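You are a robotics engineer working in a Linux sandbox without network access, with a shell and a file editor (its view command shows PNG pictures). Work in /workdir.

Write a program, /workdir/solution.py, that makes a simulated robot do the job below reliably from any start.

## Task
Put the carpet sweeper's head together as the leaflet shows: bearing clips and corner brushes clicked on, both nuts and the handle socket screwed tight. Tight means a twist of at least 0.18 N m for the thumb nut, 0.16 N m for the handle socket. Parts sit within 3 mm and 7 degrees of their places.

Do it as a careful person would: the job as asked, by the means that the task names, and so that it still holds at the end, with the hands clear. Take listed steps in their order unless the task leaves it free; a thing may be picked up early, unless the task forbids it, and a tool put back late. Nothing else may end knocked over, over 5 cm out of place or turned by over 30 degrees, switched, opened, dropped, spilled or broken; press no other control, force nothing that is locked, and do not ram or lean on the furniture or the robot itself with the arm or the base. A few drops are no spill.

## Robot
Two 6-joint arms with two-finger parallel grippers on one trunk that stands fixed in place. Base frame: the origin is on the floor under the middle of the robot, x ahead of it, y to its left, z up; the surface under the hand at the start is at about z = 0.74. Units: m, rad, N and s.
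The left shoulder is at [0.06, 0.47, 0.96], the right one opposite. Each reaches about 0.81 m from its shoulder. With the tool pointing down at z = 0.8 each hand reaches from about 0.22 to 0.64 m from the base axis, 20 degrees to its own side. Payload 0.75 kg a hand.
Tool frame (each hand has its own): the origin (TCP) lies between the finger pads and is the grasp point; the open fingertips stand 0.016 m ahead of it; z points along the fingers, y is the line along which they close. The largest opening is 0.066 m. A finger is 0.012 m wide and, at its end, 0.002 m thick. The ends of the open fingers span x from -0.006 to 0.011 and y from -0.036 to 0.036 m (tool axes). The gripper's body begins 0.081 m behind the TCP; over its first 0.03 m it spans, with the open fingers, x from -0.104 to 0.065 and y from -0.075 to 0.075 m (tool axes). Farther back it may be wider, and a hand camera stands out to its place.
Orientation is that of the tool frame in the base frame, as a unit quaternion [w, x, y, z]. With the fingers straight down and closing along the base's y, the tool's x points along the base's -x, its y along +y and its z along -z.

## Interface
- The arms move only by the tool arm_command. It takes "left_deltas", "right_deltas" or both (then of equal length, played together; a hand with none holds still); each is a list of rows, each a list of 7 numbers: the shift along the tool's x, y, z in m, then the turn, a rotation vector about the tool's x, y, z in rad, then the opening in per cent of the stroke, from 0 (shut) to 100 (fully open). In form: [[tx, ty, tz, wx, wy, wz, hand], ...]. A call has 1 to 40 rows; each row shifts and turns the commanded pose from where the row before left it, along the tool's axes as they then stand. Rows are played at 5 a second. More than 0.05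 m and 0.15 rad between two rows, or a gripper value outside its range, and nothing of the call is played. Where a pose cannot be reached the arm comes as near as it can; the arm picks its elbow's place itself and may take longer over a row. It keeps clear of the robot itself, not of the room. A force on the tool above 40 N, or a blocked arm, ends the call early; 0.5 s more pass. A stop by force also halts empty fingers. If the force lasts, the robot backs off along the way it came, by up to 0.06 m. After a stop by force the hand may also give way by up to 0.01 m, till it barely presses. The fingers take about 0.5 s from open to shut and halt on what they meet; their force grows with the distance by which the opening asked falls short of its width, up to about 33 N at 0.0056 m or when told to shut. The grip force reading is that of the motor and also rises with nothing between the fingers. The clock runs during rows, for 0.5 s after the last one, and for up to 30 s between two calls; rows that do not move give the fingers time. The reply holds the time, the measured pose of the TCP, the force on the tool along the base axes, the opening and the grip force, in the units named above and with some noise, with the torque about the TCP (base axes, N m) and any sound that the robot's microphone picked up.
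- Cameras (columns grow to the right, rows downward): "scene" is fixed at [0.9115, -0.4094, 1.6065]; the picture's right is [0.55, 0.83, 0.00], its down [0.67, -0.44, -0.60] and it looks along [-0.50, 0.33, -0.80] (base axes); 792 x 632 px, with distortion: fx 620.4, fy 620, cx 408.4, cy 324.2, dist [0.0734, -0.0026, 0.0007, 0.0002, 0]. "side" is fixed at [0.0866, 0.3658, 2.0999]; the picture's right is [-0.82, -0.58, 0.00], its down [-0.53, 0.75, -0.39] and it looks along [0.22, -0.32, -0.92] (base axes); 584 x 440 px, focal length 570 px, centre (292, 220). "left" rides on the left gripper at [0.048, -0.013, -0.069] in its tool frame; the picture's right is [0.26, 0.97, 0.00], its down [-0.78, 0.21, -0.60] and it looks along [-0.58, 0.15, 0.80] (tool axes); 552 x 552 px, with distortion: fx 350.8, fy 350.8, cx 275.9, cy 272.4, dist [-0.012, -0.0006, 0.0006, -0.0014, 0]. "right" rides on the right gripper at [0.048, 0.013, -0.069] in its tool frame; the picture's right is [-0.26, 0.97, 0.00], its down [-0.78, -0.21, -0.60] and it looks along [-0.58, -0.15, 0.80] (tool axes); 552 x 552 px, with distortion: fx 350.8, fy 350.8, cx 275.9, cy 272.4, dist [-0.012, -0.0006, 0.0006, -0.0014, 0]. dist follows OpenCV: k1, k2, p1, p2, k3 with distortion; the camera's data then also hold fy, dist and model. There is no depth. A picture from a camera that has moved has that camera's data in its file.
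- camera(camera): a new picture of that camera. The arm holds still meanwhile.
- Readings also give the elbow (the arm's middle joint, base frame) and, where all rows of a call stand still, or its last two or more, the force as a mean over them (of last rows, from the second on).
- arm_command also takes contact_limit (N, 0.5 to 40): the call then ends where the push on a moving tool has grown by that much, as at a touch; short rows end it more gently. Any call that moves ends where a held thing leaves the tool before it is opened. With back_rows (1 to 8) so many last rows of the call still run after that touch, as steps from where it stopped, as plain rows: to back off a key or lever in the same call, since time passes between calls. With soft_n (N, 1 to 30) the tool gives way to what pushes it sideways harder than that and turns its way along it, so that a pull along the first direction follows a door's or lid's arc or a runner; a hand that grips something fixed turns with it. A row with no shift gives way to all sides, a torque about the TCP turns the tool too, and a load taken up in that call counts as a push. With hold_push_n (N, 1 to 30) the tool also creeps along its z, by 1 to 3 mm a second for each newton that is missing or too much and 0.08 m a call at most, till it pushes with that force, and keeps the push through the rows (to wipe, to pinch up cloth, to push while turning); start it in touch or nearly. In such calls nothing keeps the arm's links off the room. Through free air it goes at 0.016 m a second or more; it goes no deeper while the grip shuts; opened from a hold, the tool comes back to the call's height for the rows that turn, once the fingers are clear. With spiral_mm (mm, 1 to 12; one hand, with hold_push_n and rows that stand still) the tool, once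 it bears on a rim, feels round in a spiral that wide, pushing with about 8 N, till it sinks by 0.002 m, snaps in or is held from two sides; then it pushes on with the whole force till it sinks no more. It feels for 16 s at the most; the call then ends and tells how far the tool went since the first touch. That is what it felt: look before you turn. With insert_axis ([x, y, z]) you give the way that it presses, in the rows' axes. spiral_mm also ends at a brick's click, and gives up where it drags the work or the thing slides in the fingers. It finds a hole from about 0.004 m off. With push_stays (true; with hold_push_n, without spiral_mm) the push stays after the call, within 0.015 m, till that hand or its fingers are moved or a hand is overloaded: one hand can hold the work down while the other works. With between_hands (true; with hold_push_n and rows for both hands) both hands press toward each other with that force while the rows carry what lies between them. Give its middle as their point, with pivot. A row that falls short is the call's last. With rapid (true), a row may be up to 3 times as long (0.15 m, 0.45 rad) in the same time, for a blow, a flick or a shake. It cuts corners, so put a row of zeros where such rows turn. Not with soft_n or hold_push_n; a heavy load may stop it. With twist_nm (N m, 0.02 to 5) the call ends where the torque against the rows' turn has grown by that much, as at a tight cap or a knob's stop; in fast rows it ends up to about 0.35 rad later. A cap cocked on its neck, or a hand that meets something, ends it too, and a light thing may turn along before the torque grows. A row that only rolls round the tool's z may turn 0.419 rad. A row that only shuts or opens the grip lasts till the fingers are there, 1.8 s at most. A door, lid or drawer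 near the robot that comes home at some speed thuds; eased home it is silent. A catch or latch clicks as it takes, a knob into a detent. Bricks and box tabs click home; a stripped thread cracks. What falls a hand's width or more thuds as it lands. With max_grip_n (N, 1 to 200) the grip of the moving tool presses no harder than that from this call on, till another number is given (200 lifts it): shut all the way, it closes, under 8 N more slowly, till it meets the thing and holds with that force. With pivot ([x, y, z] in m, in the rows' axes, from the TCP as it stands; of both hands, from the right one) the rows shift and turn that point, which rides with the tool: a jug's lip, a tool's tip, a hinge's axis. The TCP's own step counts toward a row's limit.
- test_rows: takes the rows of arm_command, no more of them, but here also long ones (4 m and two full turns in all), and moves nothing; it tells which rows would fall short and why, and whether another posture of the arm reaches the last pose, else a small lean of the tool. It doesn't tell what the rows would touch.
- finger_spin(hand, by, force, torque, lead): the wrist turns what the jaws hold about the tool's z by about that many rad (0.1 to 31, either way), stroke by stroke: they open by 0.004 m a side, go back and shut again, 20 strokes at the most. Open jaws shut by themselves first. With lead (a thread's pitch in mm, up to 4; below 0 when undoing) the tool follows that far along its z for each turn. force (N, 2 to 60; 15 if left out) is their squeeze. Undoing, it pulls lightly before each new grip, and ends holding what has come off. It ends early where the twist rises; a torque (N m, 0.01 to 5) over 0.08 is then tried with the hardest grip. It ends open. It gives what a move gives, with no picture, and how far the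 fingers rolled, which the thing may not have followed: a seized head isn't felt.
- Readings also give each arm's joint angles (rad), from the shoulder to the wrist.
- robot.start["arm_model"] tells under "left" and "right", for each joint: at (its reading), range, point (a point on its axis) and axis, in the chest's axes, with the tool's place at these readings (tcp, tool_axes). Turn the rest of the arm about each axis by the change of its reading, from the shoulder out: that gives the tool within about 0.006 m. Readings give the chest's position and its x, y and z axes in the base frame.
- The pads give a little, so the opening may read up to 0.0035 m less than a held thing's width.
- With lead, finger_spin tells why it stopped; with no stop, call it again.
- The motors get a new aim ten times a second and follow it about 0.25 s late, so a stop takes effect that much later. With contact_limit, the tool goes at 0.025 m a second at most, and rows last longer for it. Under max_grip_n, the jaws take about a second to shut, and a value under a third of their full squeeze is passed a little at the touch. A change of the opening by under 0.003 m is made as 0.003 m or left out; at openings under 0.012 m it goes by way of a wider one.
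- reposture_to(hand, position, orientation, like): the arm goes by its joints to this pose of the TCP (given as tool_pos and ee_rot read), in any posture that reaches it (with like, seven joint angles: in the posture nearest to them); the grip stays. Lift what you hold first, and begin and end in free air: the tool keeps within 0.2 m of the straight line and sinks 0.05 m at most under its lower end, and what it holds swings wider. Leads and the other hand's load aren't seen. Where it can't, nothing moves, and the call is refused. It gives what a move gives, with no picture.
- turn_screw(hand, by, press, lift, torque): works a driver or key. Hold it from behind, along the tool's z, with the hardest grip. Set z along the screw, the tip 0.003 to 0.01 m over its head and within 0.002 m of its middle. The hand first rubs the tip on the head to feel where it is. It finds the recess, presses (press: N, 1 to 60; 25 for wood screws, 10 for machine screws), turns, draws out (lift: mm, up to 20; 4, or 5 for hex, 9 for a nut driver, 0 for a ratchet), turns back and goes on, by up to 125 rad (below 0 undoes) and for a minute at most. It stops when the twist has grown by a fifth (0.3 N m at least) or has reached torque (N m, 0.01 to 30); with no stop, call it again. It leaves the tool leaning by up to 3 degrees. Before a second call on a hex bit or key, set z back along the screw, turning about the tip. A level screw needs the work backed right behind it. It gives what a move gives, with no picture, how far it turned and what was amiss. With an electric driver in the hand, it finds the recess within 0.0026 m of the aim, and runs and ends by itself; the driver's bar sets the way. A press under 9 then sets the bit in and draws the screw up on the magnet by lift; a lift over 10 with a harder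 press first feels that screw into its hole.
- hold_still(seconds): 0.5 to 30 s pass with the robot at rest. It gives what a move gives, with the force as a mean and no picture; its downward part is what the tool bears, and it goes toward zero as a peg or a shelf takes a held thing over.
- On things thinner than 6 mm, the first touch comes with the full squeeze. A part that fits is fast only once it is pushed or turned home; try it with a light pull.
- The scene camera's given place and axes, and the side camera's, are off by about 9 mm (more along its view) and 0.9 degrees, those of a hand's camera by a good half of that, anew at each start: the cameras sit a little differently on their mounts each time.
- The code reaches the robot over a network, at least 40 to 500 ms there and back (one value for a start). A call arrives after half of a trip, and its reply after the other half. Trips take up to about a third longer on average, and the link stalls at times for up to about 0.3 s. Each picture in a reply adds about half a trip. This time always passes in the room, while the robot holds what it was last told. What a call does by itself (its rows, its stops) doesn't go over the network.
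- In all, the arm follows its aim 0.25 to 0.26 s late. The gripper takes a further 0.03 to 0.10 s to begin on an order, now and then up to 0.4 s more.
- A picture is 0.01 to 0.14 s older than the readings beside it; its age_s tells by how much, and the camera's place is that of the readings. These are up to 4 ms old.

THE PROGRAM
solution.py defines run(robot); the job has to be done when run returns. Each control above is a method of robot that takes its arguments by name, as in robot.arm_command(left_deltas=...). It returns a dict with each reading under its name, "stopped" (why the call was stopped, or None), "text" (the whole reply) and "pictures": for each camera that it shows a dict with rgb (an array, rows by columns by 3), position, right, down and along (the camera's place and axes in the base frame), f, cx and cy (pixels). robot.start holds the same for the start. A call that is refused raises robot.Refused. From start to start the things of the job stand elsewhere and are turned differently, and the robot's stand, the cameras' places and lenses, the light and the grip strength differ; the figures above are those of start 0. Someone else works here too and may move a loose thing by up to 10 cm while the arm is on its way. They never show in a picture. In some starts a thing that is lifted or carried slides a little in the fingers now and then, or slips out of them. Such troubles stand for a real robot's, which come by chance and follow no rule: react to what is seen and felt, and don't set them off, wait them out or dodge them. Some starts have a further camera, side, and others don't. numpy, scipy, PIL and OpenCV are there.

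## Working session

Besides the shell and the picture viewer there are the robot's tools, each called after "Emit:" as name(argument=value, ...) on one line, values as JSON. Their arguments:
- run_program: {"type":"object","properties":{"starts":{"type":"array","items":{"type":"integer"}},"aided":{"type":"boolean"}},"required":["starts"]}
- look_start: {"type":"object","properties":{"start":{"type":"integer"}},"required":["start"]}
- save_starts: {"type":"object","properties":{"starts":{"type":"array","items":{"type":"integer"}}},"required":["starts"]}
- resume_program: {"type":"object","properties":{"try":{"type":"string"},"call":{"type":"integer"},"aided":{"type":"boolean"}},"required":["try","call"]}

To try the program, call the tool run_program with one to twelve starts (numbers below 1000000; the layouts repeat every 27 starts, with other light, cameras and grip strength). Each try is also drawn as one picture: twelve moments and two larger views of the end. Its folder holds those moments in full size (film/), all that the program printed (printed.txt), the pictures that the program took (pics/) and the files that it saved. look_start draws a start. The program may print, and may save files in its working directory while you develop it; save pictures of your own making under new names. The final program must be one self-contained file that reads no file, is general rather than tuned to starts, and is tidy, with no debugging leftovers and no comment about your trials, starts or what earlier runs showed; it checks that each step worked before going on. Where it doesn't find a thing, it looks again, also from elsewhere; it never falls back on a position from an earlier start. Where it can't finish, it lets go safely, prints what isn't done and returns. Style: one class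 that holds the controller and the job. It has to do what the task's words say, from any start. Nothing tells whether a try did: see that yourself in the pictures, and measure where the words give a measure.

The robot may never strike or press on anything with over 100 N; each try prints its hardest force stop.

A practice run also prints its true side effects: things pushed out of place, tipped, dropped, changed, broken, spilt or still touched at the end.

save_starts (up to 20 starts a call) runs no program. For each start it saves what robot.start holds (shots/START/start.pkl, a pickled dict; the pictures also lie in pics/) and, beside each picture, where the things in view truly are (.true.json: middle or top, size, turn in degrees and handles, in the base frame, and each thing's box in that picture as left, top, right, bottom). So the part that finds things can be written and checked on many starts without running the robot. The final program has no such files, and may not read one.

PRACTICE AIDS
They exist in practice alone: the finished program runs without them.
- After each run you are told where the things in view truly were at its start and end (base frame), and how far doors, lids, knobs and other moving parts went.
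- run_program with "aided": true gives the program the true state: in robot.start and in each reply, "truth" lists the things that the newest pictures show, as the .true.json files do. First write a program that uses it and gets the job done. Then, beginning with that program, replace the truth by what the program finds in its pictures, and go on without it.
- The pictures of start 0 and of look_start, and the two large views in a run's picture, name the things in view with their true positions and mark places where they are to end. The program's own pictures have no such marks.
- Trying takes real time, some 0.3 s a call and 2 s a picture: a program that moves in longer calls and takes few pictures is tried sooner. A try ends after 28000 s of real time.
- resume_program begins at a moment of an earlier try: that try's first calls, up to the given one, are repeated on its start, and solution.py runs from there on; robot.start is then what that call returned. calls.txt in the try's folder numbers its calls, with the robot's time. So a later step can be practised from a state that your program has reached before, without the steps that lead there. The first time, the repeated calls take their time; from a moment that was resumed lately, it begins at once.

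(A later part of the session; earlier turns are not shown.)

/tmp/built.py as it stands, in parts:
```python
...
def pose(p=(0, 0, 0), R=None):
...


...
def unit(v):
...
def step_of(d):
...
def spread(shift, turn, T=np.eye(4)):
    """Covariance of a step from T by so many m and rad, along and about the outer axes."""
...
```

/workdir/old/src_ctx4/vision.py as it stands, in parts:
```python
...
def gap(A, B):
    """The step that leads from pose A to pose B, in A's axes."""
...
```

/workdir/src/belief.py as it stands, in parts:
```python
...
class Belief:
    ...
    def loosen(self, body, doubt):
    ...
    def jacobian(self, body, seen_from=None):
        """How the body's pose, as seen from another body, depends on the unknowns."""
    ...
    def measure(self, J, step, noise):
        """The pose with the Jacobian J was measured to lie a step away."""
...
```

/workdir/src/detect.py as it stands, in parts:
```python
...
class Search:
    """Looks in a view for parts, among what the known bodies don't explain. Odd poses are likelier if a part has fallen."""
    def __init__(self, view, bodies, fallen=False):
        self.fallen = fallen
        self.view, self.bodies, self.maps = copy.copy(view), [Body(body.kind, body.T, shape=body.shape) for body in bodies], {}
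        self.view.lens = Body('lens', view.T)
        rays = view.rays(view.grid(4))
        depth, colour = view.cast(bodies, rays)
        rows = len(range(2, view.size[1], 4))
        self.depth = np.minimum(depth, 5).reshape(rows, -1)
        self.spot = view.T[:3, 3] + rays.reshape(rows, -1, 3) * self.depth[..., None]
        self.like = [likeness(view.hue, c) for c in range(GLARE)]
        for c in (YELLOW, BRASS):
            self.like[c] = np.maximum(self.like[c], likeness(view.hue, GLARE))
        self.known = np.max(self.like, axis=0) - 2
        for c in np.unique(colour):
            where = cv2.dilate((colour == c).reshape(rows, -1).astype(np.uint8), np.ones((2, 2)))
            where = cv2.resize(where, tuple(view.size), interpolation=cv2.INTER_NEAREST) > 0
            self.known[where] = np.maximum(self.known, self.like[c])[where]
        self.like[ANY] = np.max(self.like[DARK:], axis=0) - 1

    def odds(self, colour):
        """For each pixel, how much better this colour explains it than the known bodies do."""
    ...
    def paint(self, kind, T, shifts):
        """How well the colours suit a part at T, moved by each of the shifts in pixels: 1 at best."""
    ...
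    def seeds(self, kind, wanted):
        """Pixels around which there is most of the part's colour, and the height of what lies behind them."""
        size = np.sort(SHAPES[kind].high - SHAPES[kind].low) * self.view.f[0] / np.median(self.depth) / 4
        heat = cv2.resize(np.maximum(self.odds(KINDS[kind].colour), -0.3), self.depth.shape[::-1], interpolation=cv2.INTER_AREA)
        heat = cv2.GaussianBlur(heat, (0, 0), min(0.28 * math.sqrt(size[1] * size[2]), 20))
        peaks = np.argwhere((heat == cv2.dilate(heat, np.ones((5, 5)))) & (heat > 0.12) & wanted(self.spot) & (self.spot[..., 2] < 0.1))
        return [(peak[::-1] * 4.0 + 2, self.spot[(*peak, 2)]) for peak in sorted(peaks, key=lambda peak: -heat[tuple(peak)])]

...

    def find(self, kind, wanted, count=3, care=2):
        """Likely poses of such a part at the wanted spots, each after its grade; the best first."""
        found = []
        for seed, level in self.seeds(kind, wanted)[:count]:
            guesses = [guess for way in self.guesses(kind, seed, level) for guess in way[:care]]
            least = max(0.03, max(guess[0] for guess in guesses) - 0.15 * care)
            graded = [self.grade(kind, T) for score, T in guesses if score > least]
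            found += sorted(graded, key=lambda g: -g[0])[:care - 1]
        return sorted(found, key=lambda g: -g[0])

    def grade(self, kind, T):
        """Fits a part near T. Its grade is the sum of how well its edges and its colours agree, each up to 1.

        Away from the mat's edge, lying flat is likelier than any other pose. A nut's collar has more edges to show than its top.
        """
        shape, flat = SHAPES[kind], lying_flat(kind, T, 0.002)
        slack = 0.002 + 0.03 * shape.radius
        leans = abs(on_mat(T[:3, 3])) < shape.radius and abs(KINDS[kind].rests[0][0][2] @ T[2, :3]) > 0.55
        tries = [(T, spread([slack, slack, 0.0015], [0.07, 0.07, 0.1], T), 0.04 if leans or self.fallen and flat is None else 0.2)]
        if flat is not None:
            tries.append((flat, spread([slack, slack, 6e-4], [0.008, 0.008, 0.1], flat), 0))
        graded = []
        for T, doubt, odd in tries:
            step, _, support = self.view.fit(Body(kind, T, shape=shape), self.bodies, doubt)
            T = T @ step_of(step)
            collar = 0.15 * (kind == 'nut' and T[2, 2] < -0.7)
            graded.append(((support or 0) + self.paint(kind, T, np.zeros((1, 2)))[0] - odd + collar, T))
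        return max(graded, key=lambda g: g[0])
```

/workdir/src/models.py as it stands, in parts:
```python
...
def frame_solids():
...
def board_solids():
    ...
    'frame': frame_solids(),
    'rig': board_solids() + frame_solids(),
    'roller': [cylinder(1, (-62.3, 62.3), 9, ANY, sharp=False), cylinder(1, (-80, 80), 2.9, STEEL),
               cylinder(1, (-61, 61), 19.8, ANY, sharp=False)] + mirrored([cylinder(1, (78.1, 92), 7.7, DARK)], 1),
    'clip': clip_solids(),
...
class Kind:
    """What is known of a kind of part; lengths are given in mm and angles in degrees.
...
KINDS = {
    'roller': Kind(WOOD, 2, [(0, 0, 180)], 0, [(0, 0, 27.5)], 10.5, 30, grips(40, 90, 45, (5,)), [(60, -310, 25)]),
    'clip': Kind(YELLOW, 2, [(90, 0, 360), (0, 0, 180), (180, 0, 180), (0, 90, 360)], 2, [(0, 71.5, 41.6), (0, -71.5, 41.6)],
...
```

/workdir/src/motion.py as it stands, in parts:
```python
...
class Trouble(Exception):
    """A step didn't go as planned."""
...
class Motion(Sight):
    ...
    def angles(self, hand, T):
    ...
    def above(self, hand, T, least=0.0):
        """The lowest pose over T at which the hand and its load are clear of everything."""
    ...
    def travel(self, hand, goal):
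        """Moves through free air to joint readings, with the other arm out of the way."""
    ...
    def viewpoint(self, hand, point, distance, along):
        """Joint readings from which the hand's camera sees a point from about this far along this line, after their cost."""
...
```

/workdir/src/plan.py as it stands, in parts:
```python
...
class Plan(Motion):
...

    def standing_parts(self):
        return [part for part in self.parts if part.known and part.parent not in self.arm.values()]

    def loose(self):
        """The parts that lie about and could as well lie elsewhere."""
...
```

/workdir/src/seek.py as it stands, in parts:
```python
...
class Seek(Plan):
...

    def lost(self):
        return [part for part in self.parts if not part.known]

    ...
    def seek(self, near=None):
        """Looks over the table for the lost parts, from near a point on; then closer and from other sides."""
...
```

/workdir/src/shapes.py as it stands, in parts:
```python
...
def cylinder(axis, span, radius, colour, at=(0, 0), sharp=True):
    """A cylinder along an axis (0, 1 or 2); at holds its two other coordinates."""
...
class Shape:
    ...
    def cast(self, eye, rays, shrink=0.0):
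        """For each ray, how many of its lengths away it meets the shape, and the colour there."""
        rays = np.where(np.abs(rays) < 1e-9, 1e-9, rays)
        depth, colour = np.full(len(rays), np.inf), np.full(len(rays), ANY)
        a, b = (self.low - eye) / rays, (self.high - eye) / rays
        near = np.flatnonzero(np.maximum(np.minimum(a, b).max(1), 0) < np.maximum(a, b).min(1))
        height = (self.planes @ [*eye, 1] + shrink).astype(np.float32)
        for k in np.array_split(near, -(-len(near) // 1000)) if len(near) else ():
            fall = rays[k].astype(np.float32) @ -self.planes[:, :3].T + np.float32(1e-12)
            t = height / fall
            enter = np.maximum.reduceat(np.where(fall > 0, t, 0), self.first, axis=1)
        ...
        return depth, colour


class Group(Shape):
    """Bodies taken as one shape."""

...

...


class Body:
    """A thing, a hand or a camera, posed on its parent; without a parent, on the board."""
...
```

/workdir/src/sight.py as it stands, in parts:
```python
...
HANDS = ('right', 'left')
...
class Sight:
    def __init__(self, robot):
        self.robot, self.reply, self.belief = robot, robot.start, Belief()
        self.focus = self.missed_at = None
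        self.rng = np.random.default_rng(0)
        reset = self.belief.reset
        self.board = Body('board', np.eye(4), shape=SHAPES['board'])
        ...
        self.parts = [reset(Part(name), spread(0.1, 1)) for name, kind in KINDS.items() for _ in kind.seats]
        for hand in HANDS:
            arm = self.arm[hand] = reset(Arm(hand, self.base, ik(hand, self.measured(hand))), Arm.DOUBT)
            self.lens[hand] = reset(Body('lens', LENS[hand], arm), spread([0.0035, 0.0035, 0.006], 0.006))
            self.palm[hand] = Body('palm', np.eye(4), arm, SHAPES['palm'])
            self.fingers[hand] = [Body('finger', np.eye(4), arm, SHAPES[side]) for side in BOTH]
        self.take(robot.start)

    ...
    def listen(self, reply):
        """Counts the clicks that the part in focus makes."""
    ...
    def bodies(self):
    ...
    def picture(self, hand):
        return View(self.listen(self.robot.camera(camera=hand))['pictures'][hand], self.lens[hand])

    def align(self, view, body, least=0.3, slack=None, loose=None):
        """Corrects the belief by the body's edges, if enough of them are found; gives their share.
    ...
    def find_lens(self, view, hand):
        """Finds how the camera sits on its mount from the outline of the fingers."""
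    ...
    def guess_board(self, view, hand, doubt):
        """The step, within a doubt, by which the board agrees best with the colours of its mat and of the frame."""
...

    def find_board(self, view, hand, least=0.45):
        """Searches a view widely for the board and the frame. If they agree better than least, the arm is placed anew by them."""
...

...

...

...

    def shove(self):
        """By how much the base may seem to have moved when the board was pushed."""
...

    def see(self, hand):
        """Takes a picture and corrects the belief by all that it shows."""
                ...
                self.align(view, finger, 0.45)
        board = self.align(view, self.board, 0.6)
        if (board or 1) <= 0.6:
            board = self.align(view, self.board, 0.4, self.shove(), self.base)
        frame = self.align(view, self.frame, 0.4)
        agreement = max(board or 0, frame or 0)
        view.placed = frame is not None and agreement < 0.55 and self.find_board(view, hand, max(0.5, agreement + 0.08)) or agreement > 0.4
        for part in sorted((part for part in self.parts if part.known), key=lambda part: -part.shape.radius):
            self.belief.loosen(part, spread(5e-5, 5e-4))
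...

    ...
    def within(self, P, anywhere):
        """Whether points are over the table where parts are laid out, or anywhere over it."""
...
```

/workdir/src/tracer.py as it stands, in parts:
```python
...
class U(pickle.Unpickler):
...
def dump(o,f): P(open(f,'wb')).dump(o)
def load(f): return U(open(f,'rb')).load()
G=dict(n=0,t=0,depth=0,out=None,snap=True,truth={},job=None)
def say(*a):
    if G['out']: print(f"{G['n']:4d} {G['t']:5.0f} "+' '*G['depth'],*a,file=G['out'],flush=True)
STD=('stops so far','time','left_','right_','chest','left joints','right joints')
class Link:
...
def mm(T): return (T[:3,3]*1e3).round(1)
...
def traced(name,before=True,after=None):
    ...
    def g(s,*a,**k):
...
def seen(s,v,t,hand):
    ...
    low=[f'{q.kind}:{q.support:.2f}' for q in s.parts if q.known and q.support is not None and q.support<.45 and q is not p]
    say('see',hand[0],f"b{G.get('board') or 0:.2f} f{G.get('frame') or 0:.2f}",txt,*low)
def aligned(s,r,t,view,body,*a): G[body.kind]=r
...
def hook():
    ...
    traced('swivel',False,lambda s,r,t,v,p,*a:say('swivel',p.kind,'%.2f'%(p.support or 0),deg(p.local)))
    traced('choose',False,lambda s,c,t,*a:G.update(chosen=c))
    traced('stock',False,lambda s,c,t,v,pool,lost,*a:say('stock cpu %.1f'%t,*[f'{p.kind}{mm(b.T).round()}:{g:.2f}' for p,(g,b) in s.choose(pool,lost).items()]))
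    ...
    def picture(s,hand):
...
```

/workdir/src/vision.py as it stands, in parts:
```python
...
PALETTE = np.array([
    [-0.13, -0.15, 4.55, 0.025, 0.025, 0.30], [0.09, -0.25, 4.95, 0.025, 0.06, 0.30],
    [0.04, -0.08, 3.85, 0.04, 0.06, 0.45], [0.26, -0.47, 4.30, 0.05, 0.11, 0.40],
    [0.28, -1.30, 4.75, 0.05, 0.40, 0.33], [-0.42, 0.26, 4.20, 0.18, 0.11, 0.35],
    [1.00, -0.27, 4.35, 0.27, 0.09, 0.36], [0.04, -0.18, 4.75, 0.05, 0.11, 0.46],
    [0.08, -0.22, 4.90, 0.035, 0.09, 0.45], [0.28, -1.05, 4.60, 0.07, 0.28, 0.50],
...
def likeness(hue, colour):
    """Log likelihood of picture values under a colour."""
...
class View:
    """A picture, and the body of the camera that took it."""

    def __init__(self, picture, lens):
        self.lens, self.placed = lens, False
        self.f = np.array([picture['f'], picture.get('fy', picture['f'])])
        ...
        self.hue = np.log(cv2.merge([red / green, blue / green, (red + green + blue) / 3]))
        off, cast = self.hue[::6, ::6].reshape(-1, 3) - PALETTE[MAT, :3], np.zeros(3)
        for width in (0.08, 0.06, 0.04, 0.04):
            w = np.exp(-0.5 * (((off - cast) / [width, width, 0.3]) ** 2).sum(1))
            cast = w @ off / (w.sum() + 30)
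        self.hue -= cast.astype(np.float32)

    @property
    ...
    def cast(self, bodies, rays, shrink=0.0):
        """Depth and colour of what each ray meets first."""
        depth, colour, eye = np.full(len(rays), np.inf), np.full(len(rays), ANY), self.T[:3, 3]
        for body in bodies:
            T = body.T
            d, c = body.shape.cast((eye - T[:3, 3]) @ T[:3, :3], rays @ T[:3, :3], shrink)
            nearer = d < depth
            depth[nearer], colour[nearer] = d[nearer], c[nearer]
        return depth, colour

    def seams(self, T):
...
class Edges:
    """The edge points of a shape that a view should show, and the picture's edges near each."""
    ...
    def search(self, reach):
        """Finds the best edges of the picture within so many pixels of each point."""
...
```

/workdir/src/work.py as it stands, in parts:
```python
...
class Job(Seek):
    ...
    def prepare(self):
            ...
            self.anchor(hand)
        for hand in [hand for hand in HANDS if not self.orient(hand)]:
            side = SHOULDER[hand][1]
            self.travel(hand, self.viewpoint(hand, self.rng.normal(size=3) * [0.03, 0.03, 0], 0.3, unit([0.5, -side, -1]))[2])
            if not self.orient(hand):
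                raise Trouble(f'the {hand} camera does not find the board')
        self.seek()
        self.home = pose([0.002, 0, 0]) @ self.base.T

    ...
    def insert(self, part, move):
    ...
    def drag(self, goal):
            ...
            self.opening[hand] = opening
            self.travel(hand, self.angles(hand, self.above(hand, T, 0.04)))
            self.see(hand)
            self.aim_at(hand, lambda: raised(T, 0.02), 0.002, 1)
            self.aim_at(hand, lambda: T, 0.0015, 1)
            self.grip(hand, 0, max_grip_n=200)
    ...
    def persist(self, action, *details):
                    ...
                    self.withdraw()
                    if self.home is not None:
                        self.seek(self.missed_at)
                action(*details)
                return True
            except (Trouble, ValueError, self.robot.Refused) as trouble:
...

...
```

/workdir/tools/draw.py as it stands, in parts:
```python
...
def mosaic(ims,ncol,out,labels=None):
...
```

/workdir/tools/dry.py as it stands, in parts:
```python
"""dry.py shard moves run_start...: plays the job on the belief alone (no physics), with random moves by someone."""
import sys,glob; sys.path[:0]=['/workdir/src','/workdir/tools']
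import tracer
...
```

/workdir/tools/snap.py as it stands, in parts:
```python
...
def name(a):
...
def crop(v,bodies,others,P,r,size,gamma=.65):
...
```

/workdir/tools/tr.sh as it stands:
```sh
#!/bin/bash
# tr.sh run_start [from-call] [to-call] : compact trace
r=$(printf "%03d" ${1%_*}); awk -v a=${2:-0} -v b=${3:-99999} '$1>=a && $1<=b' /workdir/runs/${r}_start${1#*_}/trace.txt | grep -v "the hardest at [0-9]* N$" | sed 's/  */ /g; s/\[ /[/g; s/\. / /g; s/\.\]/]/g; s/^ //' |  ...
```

```bash
cd /workdir; cat > /tmp/e2.py <<'E'
import sys; sys.path.insert(0,'/workdir/tools'); from sub import sub
sub('models',"""    'rig': board_solids() + frame_solids(),
""","")
sub('vision','''    """A picture, and the body of the camera that took it."""

    def __init__(self, picture, lens):
''','''    """A picture, and the body of the camera that took it. The mat tells its tint, near the one known so far."""

    def __init__(self, picture, lens, tint=None):
''')
sub('vision','''        off, cast = self.hue[::6, ::6].reshape(-1, 3) - PALETTE[MAT, :3], np.zeros(3)
        for width in (0.08, 0.06, 0.04, 0.04):
            w = np.exp(-0.5 * (((off - cast) / [width, width, 0.3]) ** 2).sum(1))
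            cast = w @ off / (w.sum() + 30)
        self.hue -= cast.astype(np.float32)
''','''        off, self.tint = self.hue[::6, ::6].reshape(-1, 3) - PALETTE[MAT, :3], np.zeros(3) if tint is None else tint
        for width in (0.08, 0.06, 0.04, 0.04) if tint is None else (0.04,) * 4:
            w = np.exp(-0.5 * (((off - self.tint) / [width, width, 0.3]) ** 2).sum(1))
            self.tint = (w @ off + 30 * self.tint) / (w.sum() + 30)
        self.hue -= self.tint.astype(np.float32)
''')
sub('vision','''        depth, colour, eye = np.full(len(rays), np.inf), np.full(len(rays), ANY), self.T[:3, 3]
        for body in bodies:
            T = body.T
            d, c = body.shape.cast((eye - T[:3, 3]) @ T[:3, :3], rays @ T[:3, :3], shrink)
            nearer = d < depth
            depth[nearer], colour[nearer] = d[nearer], c[nearer]
        return depth, colour
''','''        return first_hits([(body.T, body.shape) for body in bodies], self.T[:3, 3], rays, shrink)
''')
sub('shapes','''        depth, colour = np.full(len(rays), np.inf), np.full(len(rays), ANY)
        for T, shape in self.members:
            d, c = shape.cast((eye - T[:3, 3]) @ T[:3, :3], rays @ T[:3, :3], shrink)
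            nearer = d < depth
            depth[nearer], colour[nearer] = d[nearer], c[nearer]
        return depth, colour
''','''        return first_hits(self.members, eye, rays, shrink)
''')
sub('shapes','''class Group(Shape):''','''def first_hits(members, eye, rays, shrink):
    """Depth and colour of what each ray meets first among shapes at their poses."""
    depth, colour = np.full(len(rays), np.inf), np.full(len(rays), ANY)
    for T, shape in members:
        d, c = shape.cast((eye - T[:3, 3]) @ T[:3, :3], rays @ T[:3, :3], shrink)
        nearer = d < depth
        depth[nearer], colour[nearer] = d[nearer], c[nearer]
    return depth, colour


class Group(Shape):''')
sub('sight','''        self.focus = self.missed_at = None
''','''        self.focus = self.missed_at = None
        self.tint, self.astray = dict.fromkeys(HANDS), set(HANDS)
''')
sub('sight','''        return View(self.listen(self.robot.camera(camera=hand))['pictures'][hand], self.lens[hand])
''','''        return View(self.listen(self.robot.camera(camera=hand))['pictures'][hand], self.lens[hand], self.tint[hand])

    def standing_parts(self):
        return [part for part in self.parts if part.known and part.parent not in self.arm.values()]

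    def scene(self):
        """The board and all that stands on it as one body, and the other bodies."""
        things = [self.board, self.frame, *self.standing_parts()]
        return Body('scene', np.eye(4), shape=Group(things)), [body for body in self.bodies() if body not in things]
''')
sub('plan','''    def standing_parts(self):
        return [part for part in self.parts if part.known and part.parent not in self.arm.values()]

''','')
a=open('/workdir/src/sight.py').read()
i,j=a.index('    def find_board('),a.index('    def shove(')
a=a[:i]+'''    def find_board(self, view, hand, least, landmark):
        """Searches a view widely for the scene. If it and a landmark in it agree better than least, the arm is placed anew."""
        J, arm, (scene, others) = self.belief.jacobian(self.board, view.lens), self.arm[hand], self.scene()
        play = J[:, self.belief.at[arm]] @ arm.DOUBT @ J[:, self.belief.at[arm]].T
        doubt = J @ self.belief.P @ J.T + play

        def fit(T):
            for slack in (play / 2 + spread(0.004, 0.01), spread(0.003, 0.015)):
                step, left, support = view.fit(Body('', T, shape=scene.shape), others, slack)
                T = T @ step_of(step)
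            rest = [Body('', T, shape=scene.shape), *others]
            if Edges(view, landmark, T, rest).count < 100:
                return 0, T, None
            firm = np.linalg.inv(left) - np.linalg.inv(slack) + np.eye(6)
            return min(support or 0, view.fit(Body('', T, shape=landmark), rest, spread(0.001, 0.005))[2] or 0), T, firm

        steps = [self.guess_board(view, hand, doubt), np.zeros(6), *self.rng.multivariate_normal(np.zeros(6), doubt, 8)]
        support, T, firm = max((fit(step_of(step)) for step in steps), key=lambda found: found[0])
        if support > least:
            self.belief.loosen(arm, arm.DOUBT / 4)
            self.belief.loosen(self.base, self.shove())
            camera, noise = inv(T) @ view.T, np.linalg.inv(firm) + spread(0.002, 0.005)
            for _ in range(2):
                self.belief.measure(self.belief.jacobian(self.board, view.lens), gap(np.eye(4), view.T @ inv(camera)), noise)
        return support > least

    def orient(self, hand):
        """Takes a picture with a hand of which little is known, and finds from the frame where the hand stands."""
        self.tint[hand] = None
        view = self.picture(hand)
        self.find_lens(view, hand)
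        if self.find_board(view, hand, 0.45, self.frame.shape):
            self.align(view, self.board)
            self.align(view, self.frame)
            self.tint[hand] = view.tint
            self.astray.discard(hand)

    def place(self, view, hand):
        """Whether the view agrees with where the hand is thought to stand, if need be after a search."""
        scene, others = self.scene()
        if Edges(view, scene.shape, scene.T, others).count < 60 or (self.align(view, scene, 1) or 0) > 0.55:
            return True
        agreement = self.align(view, scene, 0.5, self.shove(), self.base) or 0
        return agreement > 0.5 or self.find_board(view, hand, max(0.5, agreement + 0.08), Group([self.board, self.frame])) or agreement > 0.38

'''+a[j:]
open('/workdir/src/sight.py','w').write(a)
sub('sight','''        board = self.align(view, self.board, 0.6)
        if (board or 1) <= 0.6:
            board = self.align(view, self.board, 0.4, self.shove(), self.base)
        frame = self.align(view, self.frame, 0.4)
        agreement = max(board or 0, frame or 0)
        view.placed = frame is not None and agreement < 0.55 and self.find_board(view, hand, max(0.5, agreement + 0.08)) or agreement > 0.4
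''','''        view.placed = self.place(view, hand)
        self.astray = self.astray - {hand} if view.placed else self.astray | {hand}
        if view.placed:
            if (self.align(view, self.board, 0.6) or 1) <= 0.6:
                self.align(view, self.board, 0.4, self.shove(), self.base)
            self.align(view, self.frame, 0.4)
''')
sub('work','''        for hand in [hand for hand in HANDS if not self.orient(hand)]:
            side = SHOULDER[hand][1]
            self.travel(hand, self.viewpoint(hand, self.rng.normal(size=3) * [0.03, 0.03, 0], 0.3, unit([0.5, -side, -1]))[2])
            if not self.orient(hand):
                raise Trouble(f'the {hand} camera does not find the board')
        self.seek()
''','''        for hand in HANDS:
            self.orient(hand)
        self.reorient()
        self.seek()
''')
sub('seek','''    def lost(self):''','''    def reorient(self):
        """Lets each hand that has lost its bearings look at the frame."""
        for hand in [hand for hand in HANDS if hand in self.astray]:
            point, self.opening[hand] = self.rng.normal(size=3) * [0.03, 0.03, 0], OPEN
            cost, _, q = self.viewpoint(hand, point, 0.3, unit([0.5, -SHOULDER[hand][1], -1]))
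            if cost < np.inf:
                self.travel(hand, q)
                self.orient(hand)
            if hand in self.astray:
                raise Trouble(f'the {hand} camera does not find the board')

    def lost(self):''')
sub('work','''            self.travel(hand, self.angles(hand, self.above(hand, T, 0.04)))
            self.see(hand)
''','''            self.travel(hand, self.angles(hand, self.above(hand, T, 0.04)))
            if not self.see(hand).placed:
                raise Trouble(f'the {hand} hand is not where it seemed')
''')
sub('work','''                    if self.home is not None:
                        self.seek(self.missed_at)
''','''                    if self.home is not None:
                        self.reorient()
                        self.seek(self.missed_at)
''')
sub('tracer','''def load(f): return U(open(f,'rb')).load()''','''def load(f):
    r=U(open(f,'rb')).load(); j=r[0]
    if not hasattr(j,'tint'): j.tint,j.astray=dict.fromkeys(HANDS),set()
    return r''')
sub('tracer','''    say('see',hand[0],f"b{''','''    say('see',hand[0],'' if v.placed else 'UNPLACED',f"S{G.pop('scene',0) or 0:.2f} b{''')
sub('tracer','''    traced('choose',''','''    traced('find_board',False,lambda s,r,t,v,h,*a:say('find_board',h,r,'cpu %.1f'%t))
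    traced('choose',''')
E
python /tmp/e2.py; cat > /tmp/t.py <<'E'
import sys; sys.path.insert(0,'/workdir/src'); sys.path.insert(0,'/workdir/tools')
from tracer import *
import glob
for run,n in [('038_start110',39),('038_start110',52),('038_start110',63),('038_start110',203),('038_start110',223)]:
    job,hand,pic,truth=load(f'/workdir/runs/{run}/snap/{n}.pkl')
    job.picture=lambda h: View(pic['pictures'][h],job.lens[h]); T0=job.arm[hand].T; t=time.process_time()
    v=job.see(hand); sc,o=job.scene()
    print(run,n,v.placed,(job.arm[hand].T-T0)[:3,3]*1e3,job.align(v,sc,1),time.process_time()-t)
for f in sorted(glob.glob('/workdir/runs/03[78]_*/snap/[34].pkl')):
    job,hand,pic,truth=load(f); job.astray=set(HANDS)
    job.picture=lambda h: View(pic['pictures'][h],job.lens[h]); job.orient(hand); v=job.picture(hand)
    print(f[14:26],hand,hand not in job.astray,'%.2f'%(job.align(v,job.scene()[0],1) or 0),end=' | ')
E
python /tmp/t.py
```

```text
038_start110 39 False [-0.   0.  -0.1] 0.2663291522616131 3.45951362
038_start110 52 True [-10.   16.7 -28.8] 0.5568774602048875 4.124936624
038_start110 63 False [ 0. -0.  0.] 0.06648658036887628 3.7554793370000006
038_start110 203 True [-17.6   2.   -0.4] 0.7518052396255926 2.252581772000001
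038_start110 223 True [-21.5   0.9  -0.8] 0.7440291887129683 2.2493464989999996
037_start102 right True 0.62 | 037_start102 left True 0.63 | 037_start103 right True 0.63 | 037_start103 left True 0.62 | 037_start104 right True 0.67 | 037_start104 left True 0.61 | 037_start112 right True 0.64 | 037_start112 left True 0.64 | 037_start118 right True 0.70 | 037_start118 left True 0.66 | 037_start125 right True 0.63 | 037_start125 left True 0.61 | 037_start126 right True 0.64 | 037_start126 left True 0.67 | 037_start127 right False 0.21 | 037_start127 left True 0.62 | 037_start132 right True 0.67 | 037_start132 left True 0.58 | 037_start134 right True 0.66 | 037_start134 left True 0.68 | 038_start102 right True 0.62 | 038_start102 left True 0.62 | 038_start103 right True 0.63 | 038_start103 left True 0.62 | 038_start104 right True 0.68 | 038_start104 left True 0.61 | 038_start105 right True 0.65 | 038_start105 left True 0.55 | 038_start106 right False 0.06 | 038_start106 left True 0.67 | 038_start107 right True 0.64 | 038_start107 left True 0.73 | 038_start108 right True 0.64 | 038_start108 left True 0.69 | 038_start109 right True 0.64 | 038_start109 left True 0.61 | 038_start110 right True 0.65 | 038_start110 left True 0.58 | 038_start111 right True 0.61 | 038_start111 left True 0.62 | 038_start112 right True 0.64 | 038_start112 left True 0.64 | 038_start113 right True 0.66 | 038_start113 left True 0.53 | 
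```

```bash
cd /workdir; grep -l -i -E "slipped|leaves|left the|no longer" runs/0*/trace.txt | head -40; echo; grep -h -i -E "!! " runs/0[23]*/trace.txt | sed -E 's/^ *[0-9]+ +[0-9]+ +//; s/[0-9.]+/N/g' | cut -c1-140 | sort | uniq -c | sort -rn | head -20
```

```text
runs/023_start5/trace.txt
runs/023_start7/trace.txt
runs/028_start0/trace.txt
runs/030_start0/trace.txt
runs/033_start101/trace.txt
runs/033_start110/trace.txt
runs/037_start102/trace.txt
runs/037_start126/trace.txt

    538 !! arm_command hardest press of base, trunk or arm so far: N N
    492 !! reposture_to hardest press of base, trunk or arm so far: N N
     87 !! arm_command heard: snap
     61 !! arm_command stops so far: N, the hardest at N N
     26 !! arm_command stopped in row N (right hand): the torque grew by the amount asked ([N, -N, -N], N)
     24 !! arm_command stopped in row N (right hand): the torque grew by the amount asked ([-N, N, -N], N)
     12 !! arm_command right hand out of reach, approached as far as the arm can: row N (row N: the arm would meet the robot's body; short by N m an
      9 !! finger_spin fingers rolled: N | strokes: N | stopped: the arm has no room for the strokes
      9 !! arm_command stopped in row N (left hand): the force on the tool passed its limit at N N (the readings are from after the stop)
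      9 !! arm_command heard: thud
      6 !! arm_command stopped in row N (right hand): the torque grew by the amount asked ([N, N, -N], N)
      4 !! reposture_to stops so far: N, the hardest at N N
      4 !! finger_spin fingers rolled: N | strokes: N | stopped: the grip shut on nothing
      4 !! arm_command stopped in row N (right hand): the torque grew by the amount asked; the commanded pose is now the measured one
      4 !! arm_command stopped in row N (right hand): the torque grew by the amount asked ([N, -N, N], N)
      4 !! arm_command stopped in row N (right hand): the torque grew by the amount asked ([-N, -N, -N], N)
      4 !! arm_command stopped in row N (right hand): the held thing left the tool
      3 !! reposture_to the right upper arm leant on something, up to N N | hardest press of base, trunk or arm so far: N N
      2 !! reposture_to stopped (right hand): the held thing left the tool
      2 !! arm_command the right upper arm leant on something, up to N N | hardest press of base, trunk or arm so far: N N | stopped in row N (right
```

```bash
cd /workdir; for s in 102 108 103 107 109 112; do echo "== $s"; grep -E "DROP|FAILED|TROUBLE" runs/038_start$s/trace.txt | cut -c1-150 | head -12; done; W=150 tools/tr.sh 38_102 | awk '/DROP/{f=1} f' | head -40
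```

```text
== 102
 168   312    DROP roller@[  64. -186.  124.]t0 6 15
 171   316    TROUBLE dropped
 409   752   TROUBLE the roller is not to be found
 639  1181   TROUBLE the roller is not to be found
 858  1577   TROUBLE the roller is not to be found
1116  2055   TROUBLE the roller is not to be found
1388  2549   TROUBLE the roller is not to be found
== 108
 202   330    DROP roller@[  64. -261.   96.]t1 3 13
 205   334    TROUBLE dropped
 443   709   TROUBLE the roller is not to be found
 675  1086   TROUBLE the roller is not to be found
 900  1434   TROUBLE the roller is not to be found
1110  1760   TROUBLE the roller is not to be found
1341  2166   TROUBLE the roller is not to be found
1557  2526   TROUBLE the roller is not to be found
== 103
 239   393    DROP wheel@[ 35. -99. 174.]t1 7 16
 242   396    TROUBLE dropped
 503   856   TROUBLE the wheel is not to be found
 747  1274   TROUBLE the wheel is not to be found
1020  1764   TROUBLE the wheel is not to be found
1274  2216   TROUBLE the wheel is not to be found
== 107
 156   275    DROP clip@[ -82. -202.   66.]t90 3 14
 159   278    TROUBLE dropped
 240   406    DROP wheel@[  27. -102.  151.]t10 15 33
 243   410    TROUBLE dropped
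 527   898   TROUBLE the wheel is not to be found
 719  1254    DROP wheel@[ 51. -48. 152.]t8 21 33
 722  1258    TROUBLE dropped
 948  1634   TROUBLE the wheel is not to be found
1202  2108   TROUBLE the wheel is not to be found
== 109
 218   359    DROP wheel@[ 34. -98. 176.]t1 7 16
 221   363    TROUBLE dropped
 461   741   TROUBLE the wheel is not to be found
 695  1140   TROUBLE the wheel is not to be found
 933  1558   TROUBLE the wheel is not to be found
1176  1949   TROUBLE the wheel is not to be found
1424  2356   TROUBLE the wheel is not to be found
== 112
 215   372    DROP hood@[  5. 287.  81.]t0 4 15
 218   376    TROUBLE dropped
 281   478    DROP yoke@[-139.  -53.  141.]t1 4 18
 284   482    TROUBLE dropped
 331   554    DROP nut@[ 44. -78. 134.]t0 14 27
 334   558    TROUBLE dropped
 629  1112   TROUBLE the nut is not to be found
 900  1606   TROUBLE the nut is not to be found
1197  2188   TROUBLE the nut is not to be found
168 312 DROP roller@[64 -186 124]t0 6 15
169 314 grip r 48.0 -> 48.4
171 316 grip r 0.0 -> 0.0
171 316 TROUBLE dropped
171 316 withdraw
173 319 grip r 8.0 -> 8.1
174 320 seek [64 -185 125]
177 323 see r b0.71 f0.69 
177 323 stock cpu 0.4
181 331 see r b0.73 f0.66 
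181 331 stock cpu 0.2
184 336 see r b0.68 f0.65 clip:0.34
184 336 stock cpu 0.3
187 341 see r b0.67 f0.75 
187 341 stock cpu 0.3
190 346 see r b0.67 f0.70 
190 346 stock cpu 0.3
193 351 see r b0.76 f0.66 
193 351 stock cpu 0.2
196 358 see r b0.67 f0.64 
196 358 stock cpu 0.2
199 364 see l b0.82 f0.70 
199 364 stock cpu 0.2
202 370 see r b0.68 f0.69 
202 370 stock cpu 0.4
206 382 see r b0.73 f0.64 
206 382 stock cpu 0.3
209 388 see r b0.74 f0.00 
209 388 stock cpu 0.2
213 402 see l b0.79 f0.64 
213 402 stock cpu 0.2
216 407 see l b0.76 f0.00 
216 407 stock cpu 0.2
219 411 see l b0.73 f0.00 
219 411 stock cpu 0.2
222 416 see l b0.70 f0.00 
222 416 stock cpu 0.2
225 420 see l b0.63 f0.00 
225 420 stock cpu 0.2
228 424 see r b0.68 f0.73 
```

```bash
cd /workdir; for s in 102 108 103 107 109; do grep -A4 -m1 -E "TROUBLE dropped" runs/038_start$s/trace.txt >/dev/null; done; f(){ awk -v k=$2 '/DROP/{c++} c==k && $3=="see"{print $1; n++; if(n==2) exit}' runs/038_start$1/trace.txt | paste -sd, ; }; A="38_102:$(f 102 1) 38_108:$(f 108 1) 38_103:$(f 103 1) 38_107:$(f 107 2) 38_107:$(f 107 3) 38_109:$(f 109 1)"; echo $A; python tools/snap.py -r -n 4 -s 480 $A
```

```text
38_102:177,181 38_108:211,214 38_103:249,252 38_107:249,252 38_107:728,731 38_109:228,231
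```

View /workdir/v/a.png

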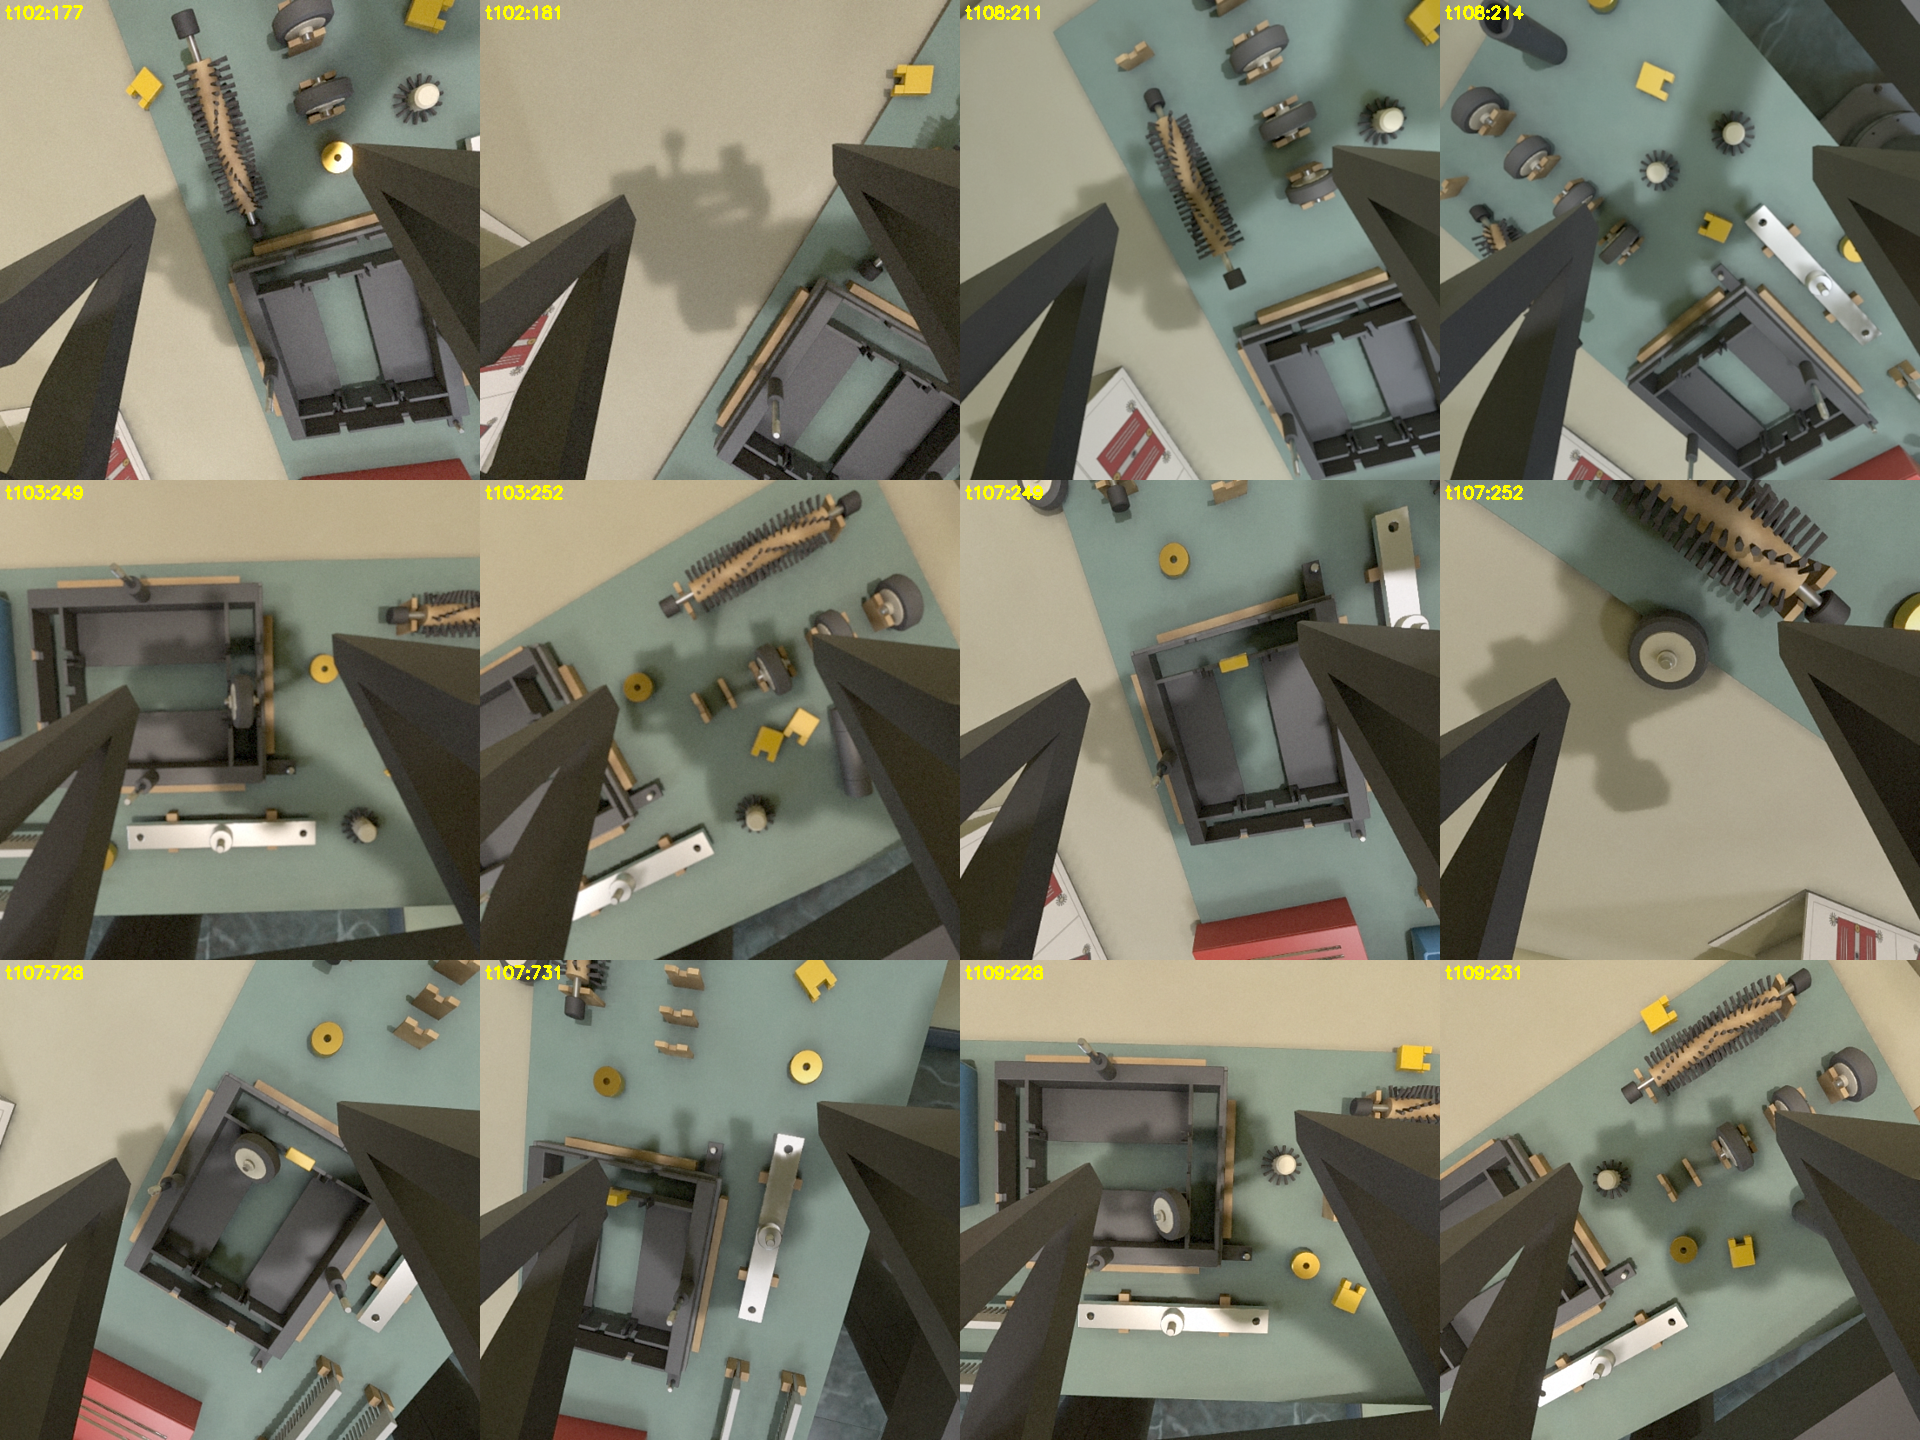

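```bash
cd /workdir; cat > /tmp/e3.py <<'E'
import sys; sys.path.insert(0,'/workdir/tools'); from sub import sub
sub('models',"""cylinder(1, (-62.3, 62.3), 9, ANY, sharp=False), cylinder(1, (-80, 80), 2.9, STEEL),
               cylinder(1, (-61, 61), 19.8, ANY, sharp=False)]""","""cylinder(1, (-62.3, 62.3), 9, ANY, sharp=False), cylinder(1, (-80, 80), 2.9, STEEL),
               cylinder(1, (-61, 61), 19.8, BRISTLE, sharp=False)]""")
sub('models',"'roller': Kind(WOOD,","'roller': Kind(BRISTLE,")
sub('detect',"""        for c in (YELLOW, BRASS):
            self.like[c] = np.maximum(self.like[c], likeness(view.hue, GLARE))
""","""        for c, also in ((YELLOW, GLARE), (BRASS, GLARE), (BRISTLE, WOOD)):
            self.like[c] = np.maximum(self.like[c], likeness(view.hue, also))
""")
sub('detect',"""        heat = cv2.resize(np.maximum(self.odds(KINDS[kind].colour), -0.3), self.depth.shape[::-1], interpolation=cv2.INTER_AREA)
""","""        odds = np.maximum(self.odds(KINDS[kind].colour), self.odds(CREAM) if kind == 'wheel' else -2)
        heat = cv2.resize(np.maximum(odds, -0.3), self.depth.shape[::-1], interpolation=cv2.INTER_AREA)
""")
sub('detect','''    def find(self, kind, wanted, count=3, care=2):''','''    def tumbled(self, kind, guesses):
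        """Better guesses for a part that may lean on anything: the best ones are tilted at random, less and less."""
        rng, eye, radius = np.random.default_rng(0), self.view.T[:3, 3], SHAPES[kind].radius
        for width in np.array([0.7, 0.4, 0.2, 0.1]) * min(1, 0.04 / radius):
            guesses = sorted(guesses, key=lambda guess: -guess[0])[:4]
            for _, T in guesses * 10:
                far = math.dist(eye, T[:3, 3])
                T = pose(T[:3, 3] + unit(T[:3, 3] - eye) * rng.normal() * width * radius, rot(rng.normal(size=3) * width) @ T[:3, :3])
                shifts = np.mgrid[-2:3, -2:3].reshape(2, -1).T * min(0.3 * width * radius, 0.004)
                scores = self.paint(kind, T, shifts * self.view.f / far)
                guesses.append((scores.max(), pose(self.view.T[:3, :2] @ shifts[scores.argmax()]) @ T))
        return sorted(guesses, key=lambda guess: -guess[0])[:4]

    def find(self, kind, wanted, count=3, care=2):''')
sub('detect','''            graded = [self.grade(kind, T) for score, T in guesses if score > least]
''','''            graded = [self.grade(kind, T) for score, T in guesses if score > least]
            if self.fallen and graded and max(graded, key=lambda g: g[0])[0] < 1.3:
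                graded += [self.grade(kind, T, True) for _, T in self.tumbled(kind, guesses)]
''')
sub('detect','''    def grade(self, kind, T):''','''    def grade(self, kind, T, rough=False):''')
sub('detect','''        tries = [(T, spread([slack, slack, 0.0015], [0.07, 0.07, 0.1], T), 0.04 if leans or self.fallen and flat is None else 0.2)]
''','''        doubt = spread(2 * slack, min(0.15, 0.006 / shape.radius)) if rough else spread([slack, slack, 0.0015], [0.07, 0.07, 0.1], T)
        tries = [(T, doubt, 0.04 if leans or self.fallen and flat is None else 0.2)]
''')
E
python /tmp/e3.py; cat > tools/fallen.py <<'E'
import sys; sys.path[:0]=['/workdir/src','/workdir/tools']
from tracer import *
from draw import *
from snap import name,crop
ims=[];lab=[]
for a in sys.argv[1:]:
    run,ns=name(a)
    for n in ns.split(','):
        job,hand,pic,truth=load(f'/workdir/runs/{run}/snap/{n}.pkl')
        job.picture=lambda h: View(pic['pictures'][h],job.lens[h]); v=job.see(hand)
        kind=job.lost()[0].kind; t=time.process_time()
        s=Search(v,job.bodies(),True); f=s.find(kind,lambda P:job.within(P,True),3,2)
        print(run,n,kind,'cpu %.1f'%(time.process_time()-t),*[f'{g:.2f}(p{s.paint(kind,T,np.zeros((1,2)))[0]:.2f}){mm(T).round()}' for g,T in f])
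        if f:
            b=Body(kind,f[0][1],shape=SHAPES[kind]); ims.append(crop(v,[b],job.bodies()+[b],b.T[:3,3],b.shape.radius*1.4,300)); lab.append(f'{run[8:]}:{n} {f[0][0]:.2f}')
mosaic(ims,min(5,len(ims)),'/workdir/v/a.png',lab)
E
python tools/fallen.py 38_102:177,184,187 38_108:211,217 38_103:249 38_107:249,252,728 38_109:228
```

```text
038_start102 177 roller cpu 0.9 1.31(p0.67)[  54. -214.   32.] 0.67(p0.10)[ 1. 80. 20.]
038_start102 184 roller cpu 1.3 1.24(p0.53)[  70. -219.   19.] 0.40(p0.06)[-206. -261.   76.] 0.32(p0.04)[ -79. -116.   20.]
038_start102 187 roller cpu 0.9 1.27(p0.62)[  53. -207.   35.] 0.01(p0.05)[ -79. -413.   58.]
038_start108 211 roller cpu 1.2 1.45(p0.72)[  61. -264.   36.] 0.17(p0.13)[ -24. -257.   21.] 0.16(p0.20)[ 9. 85. 20.]
038_start108 217 roller cpu 1.3 0.51(p0.06)[101.  -3.  29.] 0.47(p0.04)[ 12. -90.  20.] 0.27(p0.07)[ -11. -220.   20.]
038_start103 249 wheel cpu 1.2 0.65(p0.30)[-15. -88.  38.] 0.27(p0.03)[-232. -264.   69.]
038_start107 249 wheel cpu 1.6 0.83(p0.15)[ 122. -266.   15.] 0.38(p0.10)[-39. -80.  27.]
038_start107 252 wheel cpu 0.8 0.76(p0.09)[ 127. -271.    6.]
038_start107 728 wheel cpu 1.6 0.96(p0.35)[ 31. -51.  28.] 0.70(p0.14)[-73. -76. -14.] 0.41(p-0.07)[ -8.  78. -10.]
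038_start109 228 wheel cpu 0.9 0.55(p0.19)[-34. -83.  75.]
```

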